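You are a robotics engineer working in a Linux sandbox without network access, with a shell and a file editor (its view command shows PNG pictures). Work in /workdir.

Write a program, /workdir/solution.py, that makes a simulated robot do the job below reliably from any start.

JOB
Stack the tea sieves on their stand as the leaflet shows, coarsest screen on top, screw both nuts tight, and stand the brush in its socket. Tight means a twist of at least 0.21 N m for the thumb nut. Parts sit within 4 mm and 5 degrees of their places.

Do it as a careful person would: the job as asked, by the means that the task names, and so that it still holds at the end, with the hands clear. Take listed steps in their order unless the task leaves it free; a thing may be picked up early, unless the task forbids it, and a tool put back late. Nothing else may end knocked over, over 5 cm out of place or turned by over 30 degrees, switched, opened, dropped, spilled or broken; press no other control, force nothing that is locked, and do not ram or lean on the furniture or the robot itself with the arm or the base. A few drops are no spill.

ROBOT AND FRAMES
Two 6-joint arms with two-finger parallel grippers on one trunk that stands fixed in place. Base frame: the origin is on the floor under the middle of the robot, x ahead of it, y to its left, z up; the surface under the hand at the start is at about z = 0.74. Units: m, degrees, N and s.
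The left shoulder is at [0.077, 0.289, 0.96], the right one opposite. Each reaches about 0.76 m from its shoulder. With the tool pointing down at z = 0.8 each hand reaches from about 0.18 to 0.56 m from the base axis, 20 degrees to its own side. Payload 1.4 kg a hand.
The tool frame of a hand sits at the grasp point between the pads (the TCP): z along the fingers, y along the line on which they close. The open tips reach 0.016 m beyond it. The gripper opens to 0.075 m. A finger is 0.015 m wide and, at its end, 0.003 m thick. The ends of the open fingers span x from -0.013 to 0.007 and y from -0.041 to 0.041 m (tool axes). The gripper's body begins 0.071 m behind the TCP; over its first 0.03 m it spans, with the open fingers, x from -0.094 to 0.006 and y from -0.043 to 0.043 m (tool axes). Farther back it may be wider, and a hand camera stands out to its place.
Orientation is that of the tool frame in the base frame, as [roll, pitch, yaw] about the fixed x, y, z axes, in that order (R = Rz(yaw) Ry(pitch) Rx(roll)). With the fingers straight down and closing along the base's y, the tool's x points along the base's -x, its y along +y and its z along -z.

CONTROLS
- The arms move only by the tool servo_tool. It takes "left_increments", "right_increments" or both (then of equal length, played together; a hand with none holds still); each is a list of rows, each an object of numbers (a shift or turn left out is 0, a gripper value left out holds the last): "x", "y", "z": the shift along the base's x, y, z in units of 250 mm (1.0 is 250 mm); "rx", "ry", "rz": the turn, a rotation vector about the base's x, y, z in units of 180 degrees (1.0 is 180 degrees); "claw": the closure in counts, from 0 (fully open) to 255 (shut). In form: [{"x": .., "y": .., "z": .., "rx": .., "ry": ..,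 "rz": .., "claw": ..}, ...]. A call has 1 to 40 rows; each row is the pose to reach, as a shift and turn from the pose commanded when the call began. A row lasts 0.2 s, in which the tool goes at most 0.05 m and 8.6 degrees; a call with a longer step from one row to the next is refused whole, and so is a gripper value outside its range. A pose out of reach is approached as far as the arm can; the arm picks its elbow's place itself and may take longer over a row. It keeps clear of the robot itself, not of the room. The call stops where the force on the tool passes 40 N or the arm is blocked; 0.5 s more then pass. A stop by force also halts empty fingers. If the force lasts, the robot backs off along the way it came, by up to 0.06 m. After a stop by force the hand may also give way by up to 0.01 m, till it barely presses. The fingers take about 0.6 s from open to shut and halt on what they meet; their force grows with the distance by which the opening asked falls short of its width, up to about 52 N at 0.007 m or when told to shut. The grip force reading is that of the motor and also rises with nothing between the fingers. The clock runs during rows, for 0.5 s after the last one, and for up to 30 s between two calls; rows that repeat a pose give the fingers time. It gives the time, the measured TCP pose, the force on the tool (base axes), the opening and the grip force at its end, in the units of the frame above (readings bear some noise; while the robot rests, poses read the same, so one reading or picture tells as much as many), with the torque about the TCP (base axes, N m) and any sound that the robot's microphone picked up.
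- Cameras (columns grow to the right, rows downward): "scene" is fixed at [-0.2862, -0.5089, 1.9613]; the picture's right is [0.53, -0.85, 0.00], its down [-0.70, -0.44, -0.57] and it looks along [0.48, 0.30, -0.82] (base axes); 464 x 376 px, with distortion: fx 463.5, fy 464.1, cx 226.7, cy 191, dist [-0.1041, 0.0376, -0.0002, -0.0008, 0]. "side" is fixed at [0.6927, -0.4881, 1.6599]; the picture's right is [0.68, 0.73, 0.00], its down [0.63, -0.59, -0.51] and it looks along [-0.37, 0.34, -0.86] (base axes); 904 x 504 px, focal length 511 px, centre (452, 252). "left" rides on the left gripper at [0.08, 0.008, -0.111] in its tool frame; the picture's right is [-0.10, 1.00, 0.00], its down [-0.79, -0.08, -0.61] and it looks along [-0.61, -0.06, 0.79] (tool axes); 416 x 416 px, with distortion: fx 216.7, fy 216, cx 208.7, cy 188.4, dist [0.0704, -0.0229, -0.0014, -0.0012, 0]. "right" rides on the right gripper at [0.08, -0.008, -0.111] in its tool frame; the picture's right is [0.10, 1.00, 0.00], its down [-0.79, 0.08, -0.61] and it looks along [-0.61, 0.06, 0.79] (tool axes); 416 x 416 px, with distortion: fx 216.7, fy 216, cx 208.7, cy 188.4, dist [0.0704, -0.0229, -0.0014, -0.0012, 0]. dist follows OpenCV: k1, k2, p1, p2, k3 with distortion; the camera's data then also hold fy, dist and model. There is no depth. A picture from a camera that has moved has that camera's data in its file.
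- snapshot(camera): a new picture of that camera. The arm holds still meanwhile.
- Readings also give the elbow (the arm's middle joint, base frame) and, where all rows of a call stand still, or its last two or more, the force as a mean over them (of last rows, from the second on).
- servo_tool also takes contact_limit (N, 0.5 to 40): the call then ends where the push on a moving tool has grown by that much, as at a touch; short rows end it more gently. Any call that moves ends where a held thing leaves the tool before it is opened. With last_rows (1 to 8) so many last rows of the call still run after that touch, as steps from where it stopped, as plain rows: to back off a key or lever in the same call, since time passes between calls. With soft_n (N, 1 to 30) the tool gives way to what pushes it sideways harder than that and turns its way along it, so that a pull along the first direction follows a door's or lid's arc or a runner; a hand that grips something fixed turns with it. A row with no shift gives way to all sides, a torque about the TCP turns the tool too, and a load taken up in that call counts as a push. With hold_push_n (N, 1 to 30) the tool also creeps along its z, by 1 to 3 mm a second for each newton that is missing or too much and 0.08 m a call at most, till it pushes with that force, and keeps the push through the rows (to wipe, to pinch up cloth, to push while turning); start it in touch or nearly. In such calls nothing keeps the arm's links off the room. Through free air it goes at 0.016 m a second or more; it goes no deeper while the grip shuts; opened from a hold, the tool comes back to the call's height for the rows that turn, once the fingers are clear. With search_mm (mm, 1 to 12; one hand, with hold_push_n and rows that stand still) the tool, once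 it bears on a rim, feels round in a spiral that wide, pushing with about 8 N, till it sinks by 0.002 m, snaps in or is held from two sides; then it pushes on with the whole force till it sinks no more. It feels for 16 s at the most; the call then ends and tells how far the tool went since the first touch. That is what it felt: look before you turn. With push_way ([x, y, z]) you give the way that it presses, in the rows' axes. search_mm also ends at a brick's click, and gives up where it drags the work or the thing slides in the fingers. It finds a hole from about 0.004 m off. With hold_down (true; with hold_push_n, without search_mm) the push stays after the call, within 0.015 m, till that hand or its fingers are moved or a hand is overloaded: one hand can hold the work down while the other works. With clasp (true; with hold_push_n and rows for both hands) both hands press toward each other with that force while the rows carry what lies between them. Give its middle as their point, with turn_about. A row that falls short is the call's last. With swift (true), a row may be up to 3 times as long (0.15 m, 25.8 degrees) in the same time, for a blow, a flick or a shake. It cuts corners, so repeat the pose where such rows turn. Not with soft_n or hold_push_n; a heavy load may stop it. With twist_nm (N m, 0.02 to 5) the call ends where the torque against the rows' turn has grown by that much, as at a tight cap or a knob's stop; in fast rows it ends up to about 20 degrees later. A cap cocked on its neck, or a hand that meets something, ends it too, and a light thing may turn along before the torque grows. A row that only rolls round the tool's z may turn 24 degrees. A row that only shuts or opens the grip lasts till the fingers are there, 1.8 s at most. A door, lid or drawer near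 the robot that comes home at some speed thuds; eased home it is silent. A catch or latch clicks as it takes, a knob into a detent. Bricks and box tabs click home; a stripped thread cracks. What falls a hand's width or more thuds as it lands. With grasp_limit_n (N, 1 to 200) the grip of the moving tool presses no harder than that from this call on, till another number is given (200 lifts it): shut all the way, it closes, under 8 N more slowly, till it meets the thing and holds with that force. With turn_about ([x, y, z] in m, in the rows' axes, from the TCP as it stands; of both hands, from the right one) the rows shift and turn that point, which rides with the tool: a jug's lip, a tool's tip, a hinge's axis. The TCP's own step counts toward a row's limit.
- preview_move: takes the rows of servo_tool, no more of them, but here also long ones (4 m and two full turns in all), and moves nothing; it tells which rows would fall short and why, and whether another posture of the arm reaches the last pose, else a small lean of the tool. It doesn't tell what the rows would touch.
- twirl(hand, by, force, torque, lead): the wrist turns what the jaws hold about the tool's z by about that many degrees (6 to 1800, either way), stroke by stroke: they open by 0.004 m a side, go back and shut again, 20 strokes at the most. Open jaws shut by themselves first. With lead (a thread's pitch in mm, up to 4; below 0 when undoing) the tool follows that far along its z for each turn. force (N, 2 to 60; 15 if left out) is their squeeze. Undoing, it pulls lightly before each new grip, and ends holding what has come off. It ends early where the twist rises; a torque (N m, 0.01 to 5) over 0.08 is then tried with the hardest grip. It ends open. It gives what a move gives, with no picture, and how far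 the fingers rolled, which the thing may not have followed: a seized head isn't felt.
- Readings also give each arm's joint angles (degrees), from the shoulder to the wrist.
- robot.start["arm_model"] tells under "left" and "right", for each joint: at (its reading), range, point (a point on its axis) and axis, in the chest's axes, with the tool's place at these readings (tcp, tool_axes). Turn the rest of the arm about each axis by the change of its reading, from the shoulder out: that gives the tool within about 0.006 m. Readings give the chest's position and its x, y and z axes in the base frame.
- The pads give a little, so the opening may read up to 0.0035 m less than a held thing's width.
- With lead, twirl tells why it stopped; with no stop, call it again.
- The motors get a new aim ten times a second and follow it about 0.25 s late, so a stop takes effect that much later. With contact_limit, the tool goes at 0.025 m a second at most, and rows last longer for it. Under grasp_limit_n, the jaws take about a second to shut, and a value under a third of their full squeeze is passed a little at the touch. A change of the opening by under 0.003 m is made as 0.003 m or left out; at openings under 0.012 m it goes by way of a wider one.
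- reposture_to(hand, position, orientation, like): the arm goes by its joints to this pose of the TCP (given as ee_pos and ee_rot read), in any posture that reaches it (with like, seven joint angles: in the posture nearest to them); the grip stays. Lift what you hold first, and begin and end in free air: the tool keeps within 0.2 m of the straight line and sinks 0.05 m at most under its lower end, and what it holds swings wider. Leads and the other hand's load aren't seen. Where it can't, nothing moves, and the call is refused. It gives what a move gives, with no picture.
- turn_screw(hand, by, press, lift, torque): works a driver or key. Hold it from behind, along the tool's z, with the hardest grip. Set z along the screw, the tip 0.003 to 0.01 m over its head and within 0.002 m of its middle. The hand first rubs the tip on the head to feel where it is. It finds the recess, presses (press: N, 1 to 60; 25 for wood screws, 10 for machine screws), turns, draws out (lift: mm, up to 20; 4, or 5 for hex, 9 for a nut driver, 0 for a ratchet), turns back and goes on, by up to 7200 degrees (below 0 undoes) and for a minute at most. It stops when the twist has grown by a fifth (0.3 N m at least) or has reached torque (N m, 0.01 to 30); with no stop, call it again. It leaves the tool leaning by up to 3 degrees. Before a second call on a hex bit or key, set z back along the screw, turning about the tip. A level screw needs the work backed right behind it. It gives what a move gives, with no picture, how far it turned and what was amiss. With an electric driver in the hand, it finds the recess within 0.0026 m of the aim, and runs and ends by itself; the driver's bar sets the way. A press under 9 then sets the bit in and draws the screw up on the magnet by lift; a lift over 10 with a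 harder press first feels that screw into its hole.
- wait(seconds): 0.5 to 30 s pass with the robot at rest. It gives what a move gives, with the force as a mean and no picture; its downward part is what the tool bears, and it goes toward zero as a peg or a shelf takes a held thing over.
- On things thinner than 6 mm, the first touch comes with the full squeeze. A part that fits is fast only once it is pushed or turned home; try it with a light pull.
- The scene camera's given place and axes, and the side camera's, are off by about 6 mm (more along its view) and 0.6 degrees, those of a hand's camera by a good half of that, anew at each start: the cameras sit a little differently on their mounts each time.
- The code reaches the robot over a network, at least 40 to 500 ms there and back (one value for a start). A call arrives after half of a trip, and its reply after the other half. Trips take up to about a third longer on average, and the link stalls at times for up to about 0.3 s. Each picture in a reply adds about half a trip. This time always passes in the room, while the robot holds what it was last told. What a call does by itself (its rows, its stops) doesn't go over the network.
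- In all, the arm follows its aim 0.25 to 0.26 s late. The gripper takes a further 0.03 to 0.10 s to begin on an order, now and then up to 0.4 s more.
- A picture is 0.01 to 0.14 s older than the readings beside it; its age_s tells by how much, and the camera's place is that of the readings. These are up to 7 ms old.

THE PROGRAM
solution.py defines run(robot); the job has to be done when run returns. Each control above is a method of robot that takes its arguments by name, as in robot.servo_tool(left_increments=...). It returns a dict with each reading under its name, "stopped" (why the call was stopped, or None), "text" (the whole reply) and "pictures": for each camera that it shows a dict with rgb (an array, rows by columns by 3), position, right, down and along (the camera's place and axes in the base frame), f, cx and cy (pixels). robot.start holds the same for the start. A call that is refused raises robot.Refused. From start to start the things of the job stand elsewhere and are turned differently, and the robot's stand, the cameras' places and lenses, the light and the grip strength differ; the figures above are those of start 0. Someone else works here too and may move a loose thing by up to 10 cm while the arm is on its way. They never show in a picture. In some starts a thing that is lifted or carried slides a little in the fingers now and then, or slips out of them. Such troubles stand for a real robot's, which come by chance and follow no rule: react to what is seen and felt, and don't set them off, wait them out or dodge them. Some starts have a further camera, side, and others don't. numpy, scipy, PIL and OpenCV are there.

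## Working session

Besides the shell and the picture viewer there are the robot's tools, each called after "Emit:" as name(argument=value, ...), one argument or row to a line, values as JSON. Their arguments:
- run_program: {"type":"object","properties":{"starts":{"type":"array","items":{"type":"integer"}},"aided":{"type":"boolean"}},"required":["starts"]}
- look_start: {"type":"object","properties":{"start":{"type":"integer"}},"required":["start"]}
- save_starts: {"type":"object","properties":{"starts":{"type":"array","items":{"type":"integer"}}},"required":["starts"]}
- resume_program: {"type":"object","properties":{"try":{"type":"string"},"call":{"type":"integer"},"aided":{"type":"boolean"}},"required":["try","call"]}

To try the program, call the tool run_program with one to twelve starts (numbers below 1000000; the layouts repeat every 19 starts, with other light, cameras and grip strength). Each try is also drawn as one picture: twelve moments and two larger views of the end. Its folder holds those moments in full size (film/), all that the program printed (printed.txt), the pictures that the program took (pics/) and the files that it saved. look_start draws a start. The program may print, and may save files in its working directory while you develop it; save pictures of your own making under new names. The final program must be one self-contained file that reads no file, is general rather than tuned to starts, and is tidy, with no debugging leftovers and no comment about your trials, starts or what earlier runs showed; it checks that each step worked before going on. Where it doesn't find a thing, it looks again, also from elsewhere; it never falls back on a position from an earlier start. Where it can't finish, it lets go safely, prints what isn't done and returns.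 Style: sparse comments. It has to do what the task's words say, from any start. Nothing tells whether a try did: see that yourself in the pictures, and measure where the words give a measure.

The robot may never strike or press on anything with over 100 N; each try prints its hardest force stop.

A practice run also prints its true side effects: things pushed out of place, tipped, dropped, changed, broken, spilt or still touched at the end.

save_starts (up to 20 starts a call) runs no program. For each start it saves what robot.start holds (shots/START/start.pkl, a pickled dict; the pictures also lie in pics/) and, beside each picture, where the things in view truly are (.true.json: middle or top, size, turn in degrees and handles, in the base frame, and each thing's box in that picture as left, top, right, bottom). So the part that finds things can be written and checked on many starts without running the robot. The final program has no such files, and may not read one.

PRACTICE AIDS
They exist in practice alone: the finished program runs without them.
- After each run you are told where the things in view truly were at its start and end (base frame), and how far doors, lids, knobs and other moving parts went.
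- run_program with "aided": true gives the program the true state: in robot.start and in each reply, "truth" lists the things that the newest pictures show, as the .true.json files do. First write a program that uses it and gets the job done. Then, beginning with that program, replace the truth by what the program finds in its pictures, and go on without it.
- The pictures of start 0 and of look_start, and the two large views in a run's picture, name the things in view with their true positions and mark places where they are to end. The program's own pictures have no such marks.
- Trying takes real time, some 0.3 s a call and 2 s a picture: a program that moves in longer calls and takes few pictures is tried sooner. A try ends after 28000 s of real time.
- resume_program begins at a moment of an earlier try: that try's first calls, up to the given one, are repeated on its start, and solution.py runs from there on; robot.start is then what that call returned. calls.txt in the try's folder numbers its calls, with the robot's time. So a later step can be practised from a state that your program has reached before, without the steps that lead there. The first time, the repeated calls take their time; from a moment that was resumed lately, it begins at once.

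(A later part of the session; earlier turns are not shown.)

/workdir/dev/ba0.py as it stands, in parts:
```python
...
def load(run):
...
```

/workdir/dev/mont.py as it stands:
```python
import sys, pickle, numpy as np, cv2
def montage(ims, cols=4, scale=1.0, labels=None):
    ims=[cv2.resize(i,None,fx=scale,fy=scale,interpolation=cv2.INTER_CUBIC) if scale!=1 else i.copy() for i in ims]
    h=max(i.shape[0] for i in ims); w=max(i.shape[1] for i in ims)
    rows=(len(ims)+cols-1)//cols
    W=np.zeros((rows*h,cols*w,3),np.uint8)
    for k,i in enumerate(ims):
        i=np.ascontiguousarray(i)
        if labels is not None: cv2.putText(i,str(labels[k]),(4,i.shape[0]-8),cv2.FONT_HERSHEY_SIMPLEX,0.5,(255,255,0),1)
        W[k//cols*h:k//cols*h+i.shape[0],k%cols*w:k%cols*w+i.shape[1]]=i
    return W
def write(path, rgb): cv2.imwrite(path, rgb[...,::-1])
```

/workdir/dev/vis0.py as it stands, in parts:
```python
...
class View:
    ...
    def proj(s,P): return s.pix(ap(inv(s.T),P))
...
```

```bash
cd /workdir
cat > src/a_geom.py <<'EOF'
"""Stacks the tea sieves on their stand, clamps them and stands the brush in its socket."""
import itertools

import cv2
import numpy as np
from scipy.spatial.transform import Rotation

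HANDS = ("left", "right")
SIDE = {"left": 1, "right": -1}
TABLE = 0.74
UP = np.array([0.0, 0.0, 1.0])


# ---------------------------------------------------------------- geometry

def turn(axis, angle):
    """Rotation matrices about a coordinate axis; the angle (radians) may be an array."""
    c, s = np.cos(angle), np.sin(angle)
    i, j = (axis + 1) % 3, (axis + 2) % 3
    R = np.zeros(np.shape(angle) + (3, 3))
    R[..., axis, axis] = 1
    R[..., i, i], R[..., i, j], R[..., j, i], R[..., j, j] = c, -s, s, c
    return R


def rigid(p=(0, 0, 0), R=np.eye(3)):
    p = np.asarray(p, float)
    T = np.zeros(np.broadcast_shapes(p.shape[:-1], R.shape[:-2]) + (4, 4))
    T[..., :3, :3], T[..., :3, 3], T[..., 3, 3] = R, p, 1
    return T


def inverse(T):
    R = np.swapaxes(T[..., :3, :3], -1, -2)
    return rigid(-(R @ T[..., :3, 3:])[..., 0], R)


def apply(T, points):
    return np.asarray(points) @ T[:3, :3].T + T[:3, 3]


def twist(v):
    return rigid(v[:3], Rotation.from_rotvec(v[3:]).as_matrix())


def rotvec(R):
    return Rotation.from_matrix(R[..., :3, :3]).as_rotvec()


def shifted(T, d):
    return rigid(d) @ T


def raised(T, dz):
    return shifted(T, UP * dz)


def turned_about(T, point, R):
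    return rigid(point, R) @ shifted(T, -np.asarray(point))


def yaw_of(T):
    return np.arctan2(T[1, 0], T[0, 0])


def tilt_of(T):
    return np.degrees(np.arccos(np.clip(T[2, 2], -1, 1)))


def wrap(angle):
    return (angle + np.pi) % (2 * np.pi) - np.pi


def unit(v):
    return v / (np.linalg.norm(v, axis=-1, keepdims=True) + 1e-12)


def pointing(azimuth, tilt, lean=0.0):
    """Tool axes: fingers down, tipped ahead by tilt and sideways by lean, facing azimuth (degrees)."""
    return turn(2, np.radians(azimuth)) @ turn(0, np.radians(lean)) @ turn(1, np.pi - np.radians(tilt))


def between(A, B, step=0.01, angle=4.0):
    """Poses on the straight way from A to B, without A."""
    d, r = B[:3, 3] - A[:3, 3], rotvec(B @ inverse(A))
    n = int(max(1, np.ceil(np.linalg.norm(d) / step), np.ceil(np.degrees(np.linalg.norm(r)) / angle)))
    u = np.arange(1, n + 1)[:, None] / n
    return rigid(A[:3, 3] + u * d, Rotation.from_rotvec(u * r).as_matrix() @ A[:3, :3])


# ---------------------------------------------------------------- arm kinematics

SHOULDER, UPPER_ARM, FOREARM, ELBOW_BEND, WRIST = 0.02, 0.264, 0.2523, np.radians(13.76), 0.074
WRIST_TO_TCP = np.array([0.044, 0.0, 0.166])
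JOINT_LOW = np.radians([-140, -88, 13.76, -88, -88, -118])
JOINT_HIGH = np.radians([140, 118, 175, 88, 88, 118])


def arm_base(hand):
    return np.array([0.06, 0.3 * SIDE[hand], 0.96])


def forward(hand, q):
    """Tool poses for joint angles q (..., 6), signed alike for both arms."""
    a2, a3, a4 = q[..., 1], q[..., 1] + q[..., 2] - ELBOW_BEND, q[..., 1] + q[..., 2] + q[..., 3]
    r = SHOULDER + UPPER_ARM * np.sin(a2) + FOREARM * np.sin(a3) + WRIST * np.sin(a4)
    z = UPPER_ARM * np.cos(a2) + FOREARM * np.cos(a3) + WRIST * np.cos(a4)
    R = turn(2, q[..., 0]) @ turn(1, a4) @ turn(0, q[..., 4]) @ turn(2, q[..., 5])
    wrist = np.stack([r * np.cos(q[..., 0]), r * np.sin(q[..., 0]), z], -1)
    return rigid(arm_base(hand) + wrist + R @ WRIST_TO_TCP, R)


def joints(hand, T):
    """Joint angles for tool poses; the elbow comes out beyond straight where a pose is too far."""
    w = T[..., :3, 3] - T[..., :3, :3] @ WRIST_TO_TCP - arm_base(hand)
    q1 = np.arctan2(w[..., 1], w[..., 0])
    R = turn(2, -q1) @ T[..., :3, :3]
    a4 = np.arctan2(R[..., 0, 2], R[..., 2, 2]) % (2 * np.pi)
    q5 = -np.arcsin(np.clip(R[..., 1, 2], -1, 1))
    q6 = np.arctan2(R[..., 1, 0], R[..., 1, 1])
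    r = np.hypot(w[..., 0], w[..., 1]) - SHOULDER - WRIST * np.sin(a4)
    z = w[..., 2] - WRIST * np.cos(a4)
    c = (r * r + z * z - UPPER_ARM ** 2 - FOREARM ** 2) / (2 * UPPER_ARM * FOREARM)
    bend = np.arccos(np.clip(c, -1, 1)) - np.maximum(c - 1, 0)
    q2 = np.arctan2(r, z) - np.arctan2(FOREARM * np.sin(bend), UPPER_ARM + FOREARM * np.cos(bend))
    q3 = bend + ELBOW_BEND
    return np.stack([q1, q2, q3, a4 - q2 - q3, q5, q6], -1)


def read_pose(reply, hand):
    R = Rotation.from_euler("xyz", reply[hand + "_ee_rot"], degrees=True).as_matrix()
    return rigid(reply[hand + "_ee_pos"], R)
EOF
cat > dev/t_kin.py <<'EOF'
exec(open('src/a_geom.py').read())
import pickle
L=pickle.load(open('runs/002_start1/log.pkl','rb'))
for h in HANDS:
    E=[]
    for e in L:
        r=e[2]
        if h+'_ee_pos' in r:
            q=np.array(r[h+'_joint angles'])[[0,1,3,4,5,6]]; s=SIDE[h]; a=np.array([-s*q[0],q[1],q[2],q[3],-s*(q[4]-90),-s*q[5]])
            T=read_pose(r,h); E.append(np.r_[np.degrees(joints(h,T))-a,(forward(h,np.radians(a))-T)[:3,3]*1e3, abs(forward(h,joints(h,T))-T).max()])
    print(np.round(np.mean(E,0),2),np.round(np.abs(E).max(0),2))
for p,az,t in [((.26,.24,1.03),-10,8),((.36,.38,1.0),5,12),((.38,.12,1.0),-35,15),((.46,.2,.98),-15,25),((.3,.1,.98),0,0),((.33,.2,.97),-75,10),((.42,.3,.97),40,15)]:
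    print(np.round(np.degrees(joints('left',rigid(p,pointing(az,t))))))
EOF
python3 dev/t_kin.py
```

```text
[ 0.    0.02  0.08 -0.07 -0.   -0.04  0.11  0.03  0.45  0.  ] [0.07 0.15 0.18 0.17 0.07 0.1  0.38 0.42 0.77 0.  ]
[ 0.01  0.    0.06 -0.03  0.01 -0.02  0.18  0.01  0.25  0.  ] [0.08 0.15 0.15 0.19 0.09 0.09 0.66 0.7  0.66 0.  ]
[-16. -10. 102.  81.  -1.  -6.]
[15.  7. 92. 69.  2.  9.]
[-29.  17.  80.  68.   1.   5.]
[-14.  17.  86.  52.   0.   1.]
[-35.  17.  86.  78.  -0. -35.]
[-23.   4. 102.  68.   8.  52.]
[ -0.  16.  88.  65. -10. -39.]
```

```bash
cd /workdir; cat > dev/e2.py <<'EOF'
import pickle
LOG=[]
class X:
    def __init__(s, robot):
        s.robot = robot; s.last = robot.start
        s.cmd = {h: read_pose(robot.start, h) for h in HANDS}
        LOG.append(('start', {}, robot.start, None))
    def call(s, name, **kw):
        r = getattr(s.robot, name)(**kw)
        if 'left_ee_pos' in r: s.last = r
        LOG.append((name, kw, r, {h: c.copy() for h, c in s.cmd.items()}))
        return r
    def move(s, goals, step=0.035, astep=7, claw=None, hold=0, **kw):
        n=max(len(between(s.cmd[h],T,step,astep)) for h,T in goals.items())
        for h,T in goals.items():
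            A = s.cmd[h]; d = T[:3,3]-A[:3,3]; rv = np.degrees(rotvec(T@inverse(A))); rows = []
            for k in list(range(1, n+1))+[n]*hold:
                u = k/n; row = dict(zip(('x','y','z','rx','ry','rz'), map(float, np.r_[d*u/0.25, rv*u/180])))
                if claw is not None: row['claw'] = claw
                rows.append(row)
            s.cmd[h] = T.copy(); kw[h+'_increments']=rows
        r = s.call('servo_tool', **kw)
        for k in r:
            if 'reach' in k or 'clear' in k: print(k, r[k])
        if r['stopped']: print(r['stopped'])
        return r
    def snap(s, c): return s.call('snapshot', camera=c)
def save(): pickle.dump(LOG, open('log.pkl','wb'))
EOF
cat > dev/e2a.py <<'EOF'
def run(robot):
    x=X(robot)
    try:
        for p,az,t in [((.26,.24,1.03),-10,8),((.37,.38,1.0),5,12),((.38,.12,1.0),-35,15),((.46,.2,.98),-15,25),((.33,.2,.97),-75,10),((.42,.3,.97),40,15),((.3,.12,.98),0,0)]:
            x.move({h:rigid((p[0],p[1]*SIDE[h],p[2]),pointing(az*SIDE[h],t)) for h in HANDS},hold=1)
            for h in HANDS: x.snap(h)
    finally: save()
EOF
cat > dev/e2b.py <<'EOF'
def run(robot):
    x=X(robot)
    try:
        x.move({'left':rigid((.33,.25,1.0),pointing(0,10)),'right':rigid((.3,-.25,1.0),pointing(0,10))})
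        x.move({'left':rigid((.33,.08,0.97),pointing(0,0)),'right':rigid((.31,-.12,1.08),pointing(90,45))},hold=1); x.snap('right'); x.snap('side')
        x.move({'left':x.cmd['left']},claw=255); x.snap('right'); x.snap('side')
        x.move({'left':rigid((.33,.12,0.97),pointing(-80,0))},hold=1); x.snap('right'); x.snap('side')
        x.move({'left':x.cmd['left']},claw=0); x.snap('right'); x.snap('side')
        x.move({'left':rigid((.36,.1,0.97),pointing(60,0))},hold=1); x.snap('right'); x.snap('side')
        x.move({'right':rigid((.3,-.25,1.0),pointing(0,10))})
        def show(tag):
            P=read_pose(x.last,'left'); C=x.cmd['left']
            print(tag,'cmd',np.round((C[:3,3]-O)*1e3,1),'got',np.round((P[:3,3]-O)*1e3,1),'rot',np.round(np.degrees(rotvec(P@inverse(C))),1),x.last['left_ft_force'],x.last['left_wrist_torque'])
        O=np.array([.5,.2,.96]); x.move({'left':rigid(O,pointing(-15,30))}); show('arrive')
        for k in range(3): x.call('wait',seconds=0.5); show('wait')
        for k in range(3): x.move({'left':x.cmd['left']}); show('same')
        for ax in (0,1,2):
            for d in [1]*5+[-1]*7+[2]*2:
                x.move({'left':shifted(x.cmd['left'],np.eye(3)[ax]*d*1e-3)}); show('step')
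        for k in range(5): x.move({'left':raised(x.cmd['left'],-.005)},step=.002); show('down')
    finally: save()
EOF
cat src/a_geom.py dev/e2.py dev/e2b.py > solution.py
```

```text
(no output)
```

Emit:
run_program(
  starts=[1],
)

```text
start 1: the program ran to its end; ended at 67 s after 71 calls; force stops 0; side effects: none; picture: runs/003_start1/film.png
truly, at the start (base frame, m): sieve stand middle [0.442, 0.083, 0.825], turned -93.0 degrees; catch pan middle [0.464, 0.429, 0.759], turned 86.0 degrees; sieve ring middle [0.333, 0.439, 0.765], turned 86.0 degrees; fine screen middle [0.318, -0.268, 0.756], turned 22.0 degrees; sieve ring middle [0.323, 0.307, 0.765], turned 86.0 degrees; medium screen middle [0.448, -0.127, 0.756], turned 110.0 degrees; sieve ring middle [0.454, 0.297, 0.765], turned 86.0 degrees; coarse screen middle [0.322, -0.127, 0.756], turned 130.0 degrees; sieve lid middle [0.447, -0.252, 0.761], turned 90.0 degrees; clamp bar middle [0.31, 0.09, 0.761], turned -90.0 degrees; screen brush middle [0.254, 0.005, 0.794], turned 90.0 degrees; thumb nut middle [0.255, 0.165, 0.752], turned 90.0 degrees; thumb nut middle [0.255, 0.095, 0.752], turned 90.0 degrees; clamp tray middle [0.285, 0.09, 0.752], turned -90.0 degrees; ring tray middle [0.393, 0.368, 0.746], turned -94.0 degrees; screen tray middle [0.385, -0.19, 0.746], turned -90.0 degrees
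truly, at the end (base frame, m): sieve stand middle [0.442, 0.083, 0.825], turned -93.0 degrees; catch pan middle [0.464, 0.429, 0.759], turned 86.0 degrees; sieve ring middle [0.333, 0.439, 0.765], turned 86.0 degrees; fine screen middle [0.318, -0.268, 0.756], turned 22.0 degrees; sieve ring middle [0.323, 0.307, 0.765], turned 86.0 degrees; medium screen middle [0.448, -0.127, 0.756], turned 110.0 degrees; sieve ring middle [0.454, 0.297, 0.765], turned 86.0 degrees; coarse screen middle [0.322, -0.127, 0.756], turned 130.0 degrees; sieve lid middle [0.447, -0.252, 0.761], turned 90.0 degrees; clamp bar middle [0.31, 0.09, 0.761], turned -90.0 degrees; screen brush middle [0.254, 0.005, 0.794], turned 90.0 degrees; thumb nut middle [0.255, 0.165, 0.752], turned 90.0 degrees; thumb nut middle [0.255, 0.095, 0.752], turned 90.0 degrees; ring tray middle [0.393, 0.368, 0.746], turned -94.0 degrees; screen tray middle [0.385, -0.19, 0.746], turned -90.0 degrees; clamp tray middle [0.285, 0.09, 0.752], turned -90.0 degrees
.0, -0.2] [0.04, -0.01, 0.04]
step cmd [2. 1. 0.] got [1.8 1.9 0.7] rot [ 0.1 -0.2  0. ] [-1.1, 0.5, 0.2] [0.02, -0.02, -0.01]
step cmd [2. 0. 0.] got [1.8 1.2 0.6] rot [ 0.1 -0.1  0. ] [-1.2, -0.1, -0.2] [0.03, 0.02, -0.02]
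step cmd [ 2. -1.  0.] got [1.6 0.6 0.5] rot [ 0.1 -0.1  0. ] [-1.7, 0.6, -1.0] [0.05, 0.01, -0.02]
step cmd [ 2. -2.  0.] got [ 1.3 -0.2  0.7] rot [ 0.1 -0.1 -0. ] [-2.7, 0.5, -1.3] [0.03, 0.0, -0.06]
step cmd [2. 0. 0.] got [1.5 0.9 0.8] rot [ 0.  -0.2  0.1] [-2.0, 0.7, -0.5] [0.03, 0.0, -0.01]
step cmd [2. 2. 0.] got [2.1 1.8 0.7] rot [ 0.  -0.2  0.2] [-0.8, -1.3, 0.5] [0.01, 0.05, -0.01]
step cmd [2. 2. 1.] got [2.  2.2 0.5] rot [ 0.1 -0.1  0.2] [-10.2, 0.8, -3.3] [0.0, -0.06, 0.07]
step cmd [2. 2. 2.] got [1.2 1.7 0.8] rot [ 0.1 -0.   0.1] [-1.8, 0.5, -0.7] [-0.04, -0.05, 0.02]
step cmd [2. 2. 3.] got [2.1 1.6 3.5] rot [ 0.  -0.2  0.1] [-2.6, -0.5, -0.4] [0.01, -0.05, 0.02]
step cmd [2. 2. 4.] got [1.9 1.6 3.5] rot [ 0.  -0.2  0.1] [-1.0, 0.0, -0.8] [0.0, -0.01, 0.02]
step cmd [2. 2. 5.] got [1.2 1.1 4.4] rot [ 0.1 -0.1  0.1] [-1.2, 0.1, -4.2] [-0.01, -0.06, 0.01]
step cmd [2. 2. 4.] got [1.3 2.1 3.7] rot [ 0.1 -0.   0.1] [0.0, -0.1, -0.9] [0.0, 0.01, -0.01]
step cmd [2. 2. 3.] got [1.8 1.5 3.6] rot [ 0.1 -0.1  0.1] [-0.8, -0.1, 0.0] [0.05, 0.04, 0.01]
step cmd [2. 2. 2.] got [2.1 1.7 3.8] rot [ 0.  -0.2  0.2] [0.8, -0.1, -0.2] [0.01, 0.07, 0.02]
step cmd [2. 2. 1.] got [2.2 1.7 3.3] rot [ 0.  -0.2  0.2] [0.5, -0.8, 0.7] [-0.01, 0.07, 0.01]
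step cmd [2. 2. 0.] got [2.4 1.8 2.6] rot [ 0.  -0.3  0.2] [6.7, -0.8, 2.7] [0.02, 0.07, 0.02]
step cmd [ 2.  2. -1.] got [2.3 1.2 1.4] rot [ 0.  -0.3  0.1] [5.4, -1.2, 2.7] [0.0, 0.03, -0.04]
step cmd [ 2.  2. -2.] got [2.8 1.3 1.1] rot [ 0.  -0.3  0.1] [0.1, -0.3, 0.5] [0.05, -0.02, 0.01]
step cmd [2. 2. 0.] got [2.2 0.  1.5] rot [ 0.1 -0.3  0. ] [-5.0, 1.2, -2.2] [-0.05, -0.07, -0.07]
step cmd [2. 2. 2.] got [1.3 1.2 1.2] rot [ 0.1 -0.1  0.1] [-1.9, 0.3, -1.0] [-0.01, -0.04, 0.02]
down cmd [ 2.  2. -3.] got [2.6 1.8 0. ] rot [ 0.  -0.3  0.2] [0.6, -0.5, 1.1] [0.03, 0.01, 0.04]
down cmd [ 2.  2. -8.] got [ 2.7  2.  -4.9] rot [ 0.  -0.3  0.2] [-3.5, 0.7, 0.0] [0.06, 0.01, 0.07]
down cmd [  2.   2. -13.] got [ 2.7  2.  -9.6] rot [-0.  -0.4  0.2] [0.6, -0.8, 1.4] [-0.01, 0.02, 0.05]
down cmd [  2.   2. -18.] got [  3.    1.7 -14. ] rot [-0.  -0.4  0.1] [-1.8, 0.8, 1.1] [0.03, 0.03, 0.03]
down cmd [  2.   2. -23.] got [  2.3   2.4 -19.5] rot [ 0.1 -0.3  0.1] [-0.5, 0.2, 0.0] [-0.01, 0.05, -0.01]
```

```bash
cd /workdir; head -27 runs/003_start1/printed.txt | cut -c1-110; python3 -c "
import pickle,sys
sys.path.insert(0,'dev')
from mont import *
L=pickle.load(open('runs/003_start1/log.pkl','rb'))
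P=[(i,e[2]['pictures'][e[1]['camera']]) for i,e in enumerate(L) if e[0]=='snapshot']
g=lambda a:(255*(a/255)**0.6).astype(np.uint8)
write('tmp/a.png',montage([g(p['rgb'][:300]) for i,p in P[0::2]]+[g(P[5][1]['rgb'][:300,200:616])],3,1.3,[i for i,p in P[0::2]]+['s']))
"; cat src/a_geom.py dev/e2.py dev/e2a.py > solution.py
```

```text
arrive cmd [0. 0. 0.] got [ 0.  -0.5  1.1] rot [ 0.3 -0.1  0.3] [-2.8, 0.0, -1.3] [0.0, 0.02, 0.09]
wait cmd [0. 0. 0.] got [ 0.  -0.5  1.2] rot [ 0.3 -0.1  0.4] [0.1, -1.1, 0.2] [0.03, 0.0, 0.03]
wait cmd [0. 0. 0.] got [ 0.  -0.4  1.2] rot [ 0.3 -0.1  0.3] [-0.1, -0.9, -0.2] [-0.03, 0.06, 0.03]
wait cmd [0. 0. 0.] got [ 0.  -0.4  1.2] rot [ 0.3 -0.1  0.3] [0.3, -0.1, -0.3] [0.04, 0.02, 0.0]
same cmd [0. 0. 0.] got [ 0.  -0.4  1.1] rot [ 0.3 -0.1  0.3] [0.0, -0.5, -0.2] [-0.01, -0.01, 0.06]
same cmd [0. 0. 0.] got [ 0.  -0.4  1.1] rot [0.3 0.  0.3] [-0.3, -0.8, -0.3] [-0.01, 0.0, 0.06]
same cmd [0. 0. 0.] got [ 0.  -0.3  1.1] rot [0.3 0.  0.3] [0.1, -0.4, -0.1] [0.03, 0.01, 0.01]
step cmd [1. 0. 0.] got [ 0.  -0.3  1. ] rot [0.3 0.  0.3] [-1.8, -0.9, 0.3] [0.01, -0.02, 0.07]
step cmd [2. 0. 0.] got [1.2 0.1 0.9] rot [ 0.3 -0.1  0.3] [-3.6, 0.2, -1.2] [-0.01, 0.01, 0.01]
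step cmd [3. 0. 0.] got [ 2.1 -0.3  1.1] rot [ 0.2 -0.2  0.4] [-1.9, 0.0, -0.5] [0.03, 0.0, 0.03]
step cmd [4. 0. 0.] got [ 3.9 -0.2  1.2] rot [ 0.2 -0.2  0.4] [-3.8, 0.3, -1.5] [-0.02, -0.01, 0.04]
step cmd [5. 0. 0.] got [ 4.2 -1.4  1.9] rot [ 0.1 -0.2  0. ] [6.7, -1.9, 1.8] [0.03, 0.09, -0.07]
step cmd [4. 0. 0.] got [ 4.2 -0.6  0.5] rot [ 0.1 -0.1  0.1] [1.5, -1.5, 1.4] [0.03, 0.03, 0.0]
step cmd [3. 0. 0.] got [ 4.  -1.1  0.4] rot [ 0.1 -0.1 -0. ] [3.5, -1.5, 2.0] [0.03, 0.07, 0.0]
step cmd [2. 0. 0.] got [ 3.1 -0.8 -0.7] rot [ 0.1  0.1 -0.1] [1.4, -0.4, 1.3] [-0.01, 0.0, 0.01]
step cmd [1. 0. 0.] got [ 1.3 -0.1 -2.4] rot [0.2 0.3 0. ] [2.6, 0.3, 0.8] [0.03, 0.0, -0.02]
step cmd [0. 0. 0.] got [ 0.  -0.2 -2.6] rot [ 0.2  0.3 -0.1] [4.8, -1.7, 1.9] [-0.01, 0.03, 0.01]
step cmd [-1.  0.  0.] got [ 0.  -0.1 -2.8] rot [ 0.2  0.4 -0.1] [3.1, -0.7, 0.4] [0.0, 0.02, -0.02]
step cmd [-2.  0.  0.] got [-1.5 -0.8 -2.2] rot [ 0.2  0.3 -0.1] [2.7, -1.0, 1.1] [0.03, 0.06, -0.03]
step cmd [0. 0. 0.] got [-1.1  0.  -2.3] rot [ 0.2  0.4 -0.1] [-2.9, 0.8, -2.2] [-0.01, -0.01, 0.01]
step cmd [2. 0. 0.] got [ 0.7 -0.2 -0.3] rot [ 0.1 -0.1  0.1] [-5.0, 0.5, -2.2] [0.01, -0.08, 0.0]
step cmd [2. 1. 0.] got [1.3 0.5 0.8] rot [ 0.  -0.2  0.1] [-2.7, 0.4, -1.0] [0.02, -0.03, 0.0]
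step cmd [2. 2. 0.] got [1.3 0.5 0.9] rot [ 0.  -0.2  0.1] [-2.5, -0.2, -1.1] [0.0, 0.02, 0.02]
step cmd [2. 3. 0.] got [1.5 2.  0.9] rot [ 0.1 -0.1  0.1] [-0.4, 0.0, 0.9] [0.02, 0.01, 0.08]
step cmd [2. 4. 0.] got [1.5 2.9 1. ] rot [ 0.  -0.2  0.1] [-2.0, 0.6, -2.0] [-0.04, 0.0, 0.11]
step cmd [2. 5. 0.] got [1.7 4.  0.8] rot [ 0.1 -0.1  0.2] [0.5, -1.2, 0.2] [0.05, 0.02, 0.04]
step cmd [2. 4. 0.] got [1.7 3.7 0.8] rot [ 0.1 -0.1  0.2] [-0.1, 0.0, 0.1] [0.01, -0.01, 0.05]
```

View /workdir/tmp/a.png

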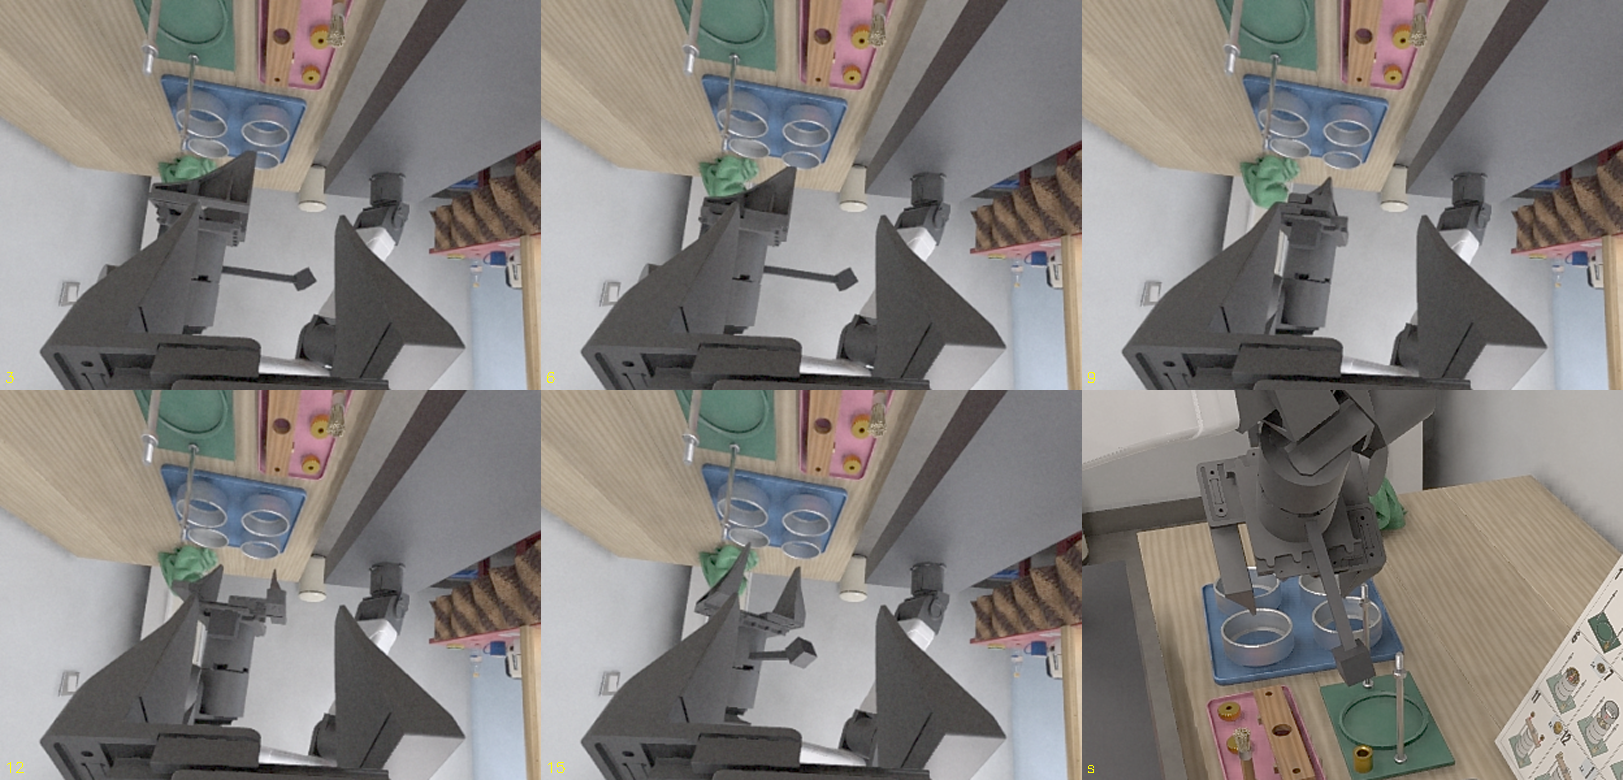

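```bash
cd /workdir; cat > dev/g1.py <<'EOF'
import sys; sys.path.insert(0,'dev')
import vis0, pickle
from vis0 import View
from mont import *
exec(open('src/a_geom.py').read())
from scipy.optimize import least_squares
objs,vs=pickle.load(open('tmp/bb_002_start1.pkl','rb'))
cal={}
def tool_true(h,T,x): return shifted(forward(h,joints(h,T)+np.radians(x[:6])),x[6:9]/1e3)
for h in HANDS:
    V=[v for v in vs if v.h==h]; M=inverse(V[0].tool)@V[0].T0
    def cam(T0,x,M=M,h=h): return tool_true(h,T0@inverse(M),x)@M@twist(np.r_[x[9:12]/1e3,np.radians(x[12:15])])
    def res(x):
        E=[inverse(cam(v.T0,x))@v.T for v in V]
        return np.r_[np.ravel([np.r_[e[:3,3]*1e3,np.degrees(rotvec(e))/.2] for e in E]),x[:6]/5,x[6:9]/15,x[9:12]/3,x[12:15]/.4]
    o=least_squares(res,np.zeros(15)); cal[h]=(o.x,cam); print(h,np.round(o.x,1),np.sqrt(np.mean(o.fun**2)))
L=pickle.load(open('runs/003_start1/log.pkl','rb'))
ims=[]
for i,plane,off in ((3,'xz',-.0375),(6,'xz',0),(12,'yz',0),(13,'yz',0),(4,'xz',0)):
    c=L[i][1]['camera']; v=View(L[i][2]['pictures'][c])
    if c=='right': v.T=cal['right'][1](v.T0,cal['right'][0])
    last=[e[2] for e in L[:i] if 'left_ee_pos' in e[2]][-1]; T=tool_true('left',read_pose(last,'left'),cal['left'][0])
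    g=np.array([(a,off,z) if plane=='xz' else (0,a,z) for a in np.arange(-.1,.101,.02) for z in np.arange(-.16,.021,.02)])
    uv=v.proj(apply(T,g)); lo=np.maximum(uv.min(0)-5,0).astype(int); hi=np.minimum(uv.max(0)+5,v.rgb.shape[1::-1]).astype(int); s=620/max(hi-lo)
    im=cv2.resize((255*(v.rgb[lo[1]:hi[1],lo[0]:hi[0]]/255)**.55).astype(np.uint8),None,fx=s,fy=s,interpolation=cv2.INTER_CUBIC)
    for p,P in zip(uv,g): cv2.circle(im,tuple(((p-lo+.5)*s).astype(int)),2,(255,0,0) if abs(P[2])<1e-6 or abs(P[0 if plane=='xz' else 1])<1e-6 else (0,255,255),-1)
    ims.append(im)
write('tmp/a.png',montage([ims[0],ims[1],ims[2],ims[3]],2))
EOF
python3 dev/g1.py
```

```text
left [-0.6 -0.2  0.2  4.8 -2.   2.6 18.4 -5.  -6.3 -2.6  2.3  3.2 -0.3  0.1
  0.2] 0.9660336548395734
right [ 0.1  0.3 -0.2 -0.3  0.9  0.2 -5.3 -0.4  1.   2.4  1.8 -2.3 -0.2  0.3
  0.1] 0.6745582238816323
```

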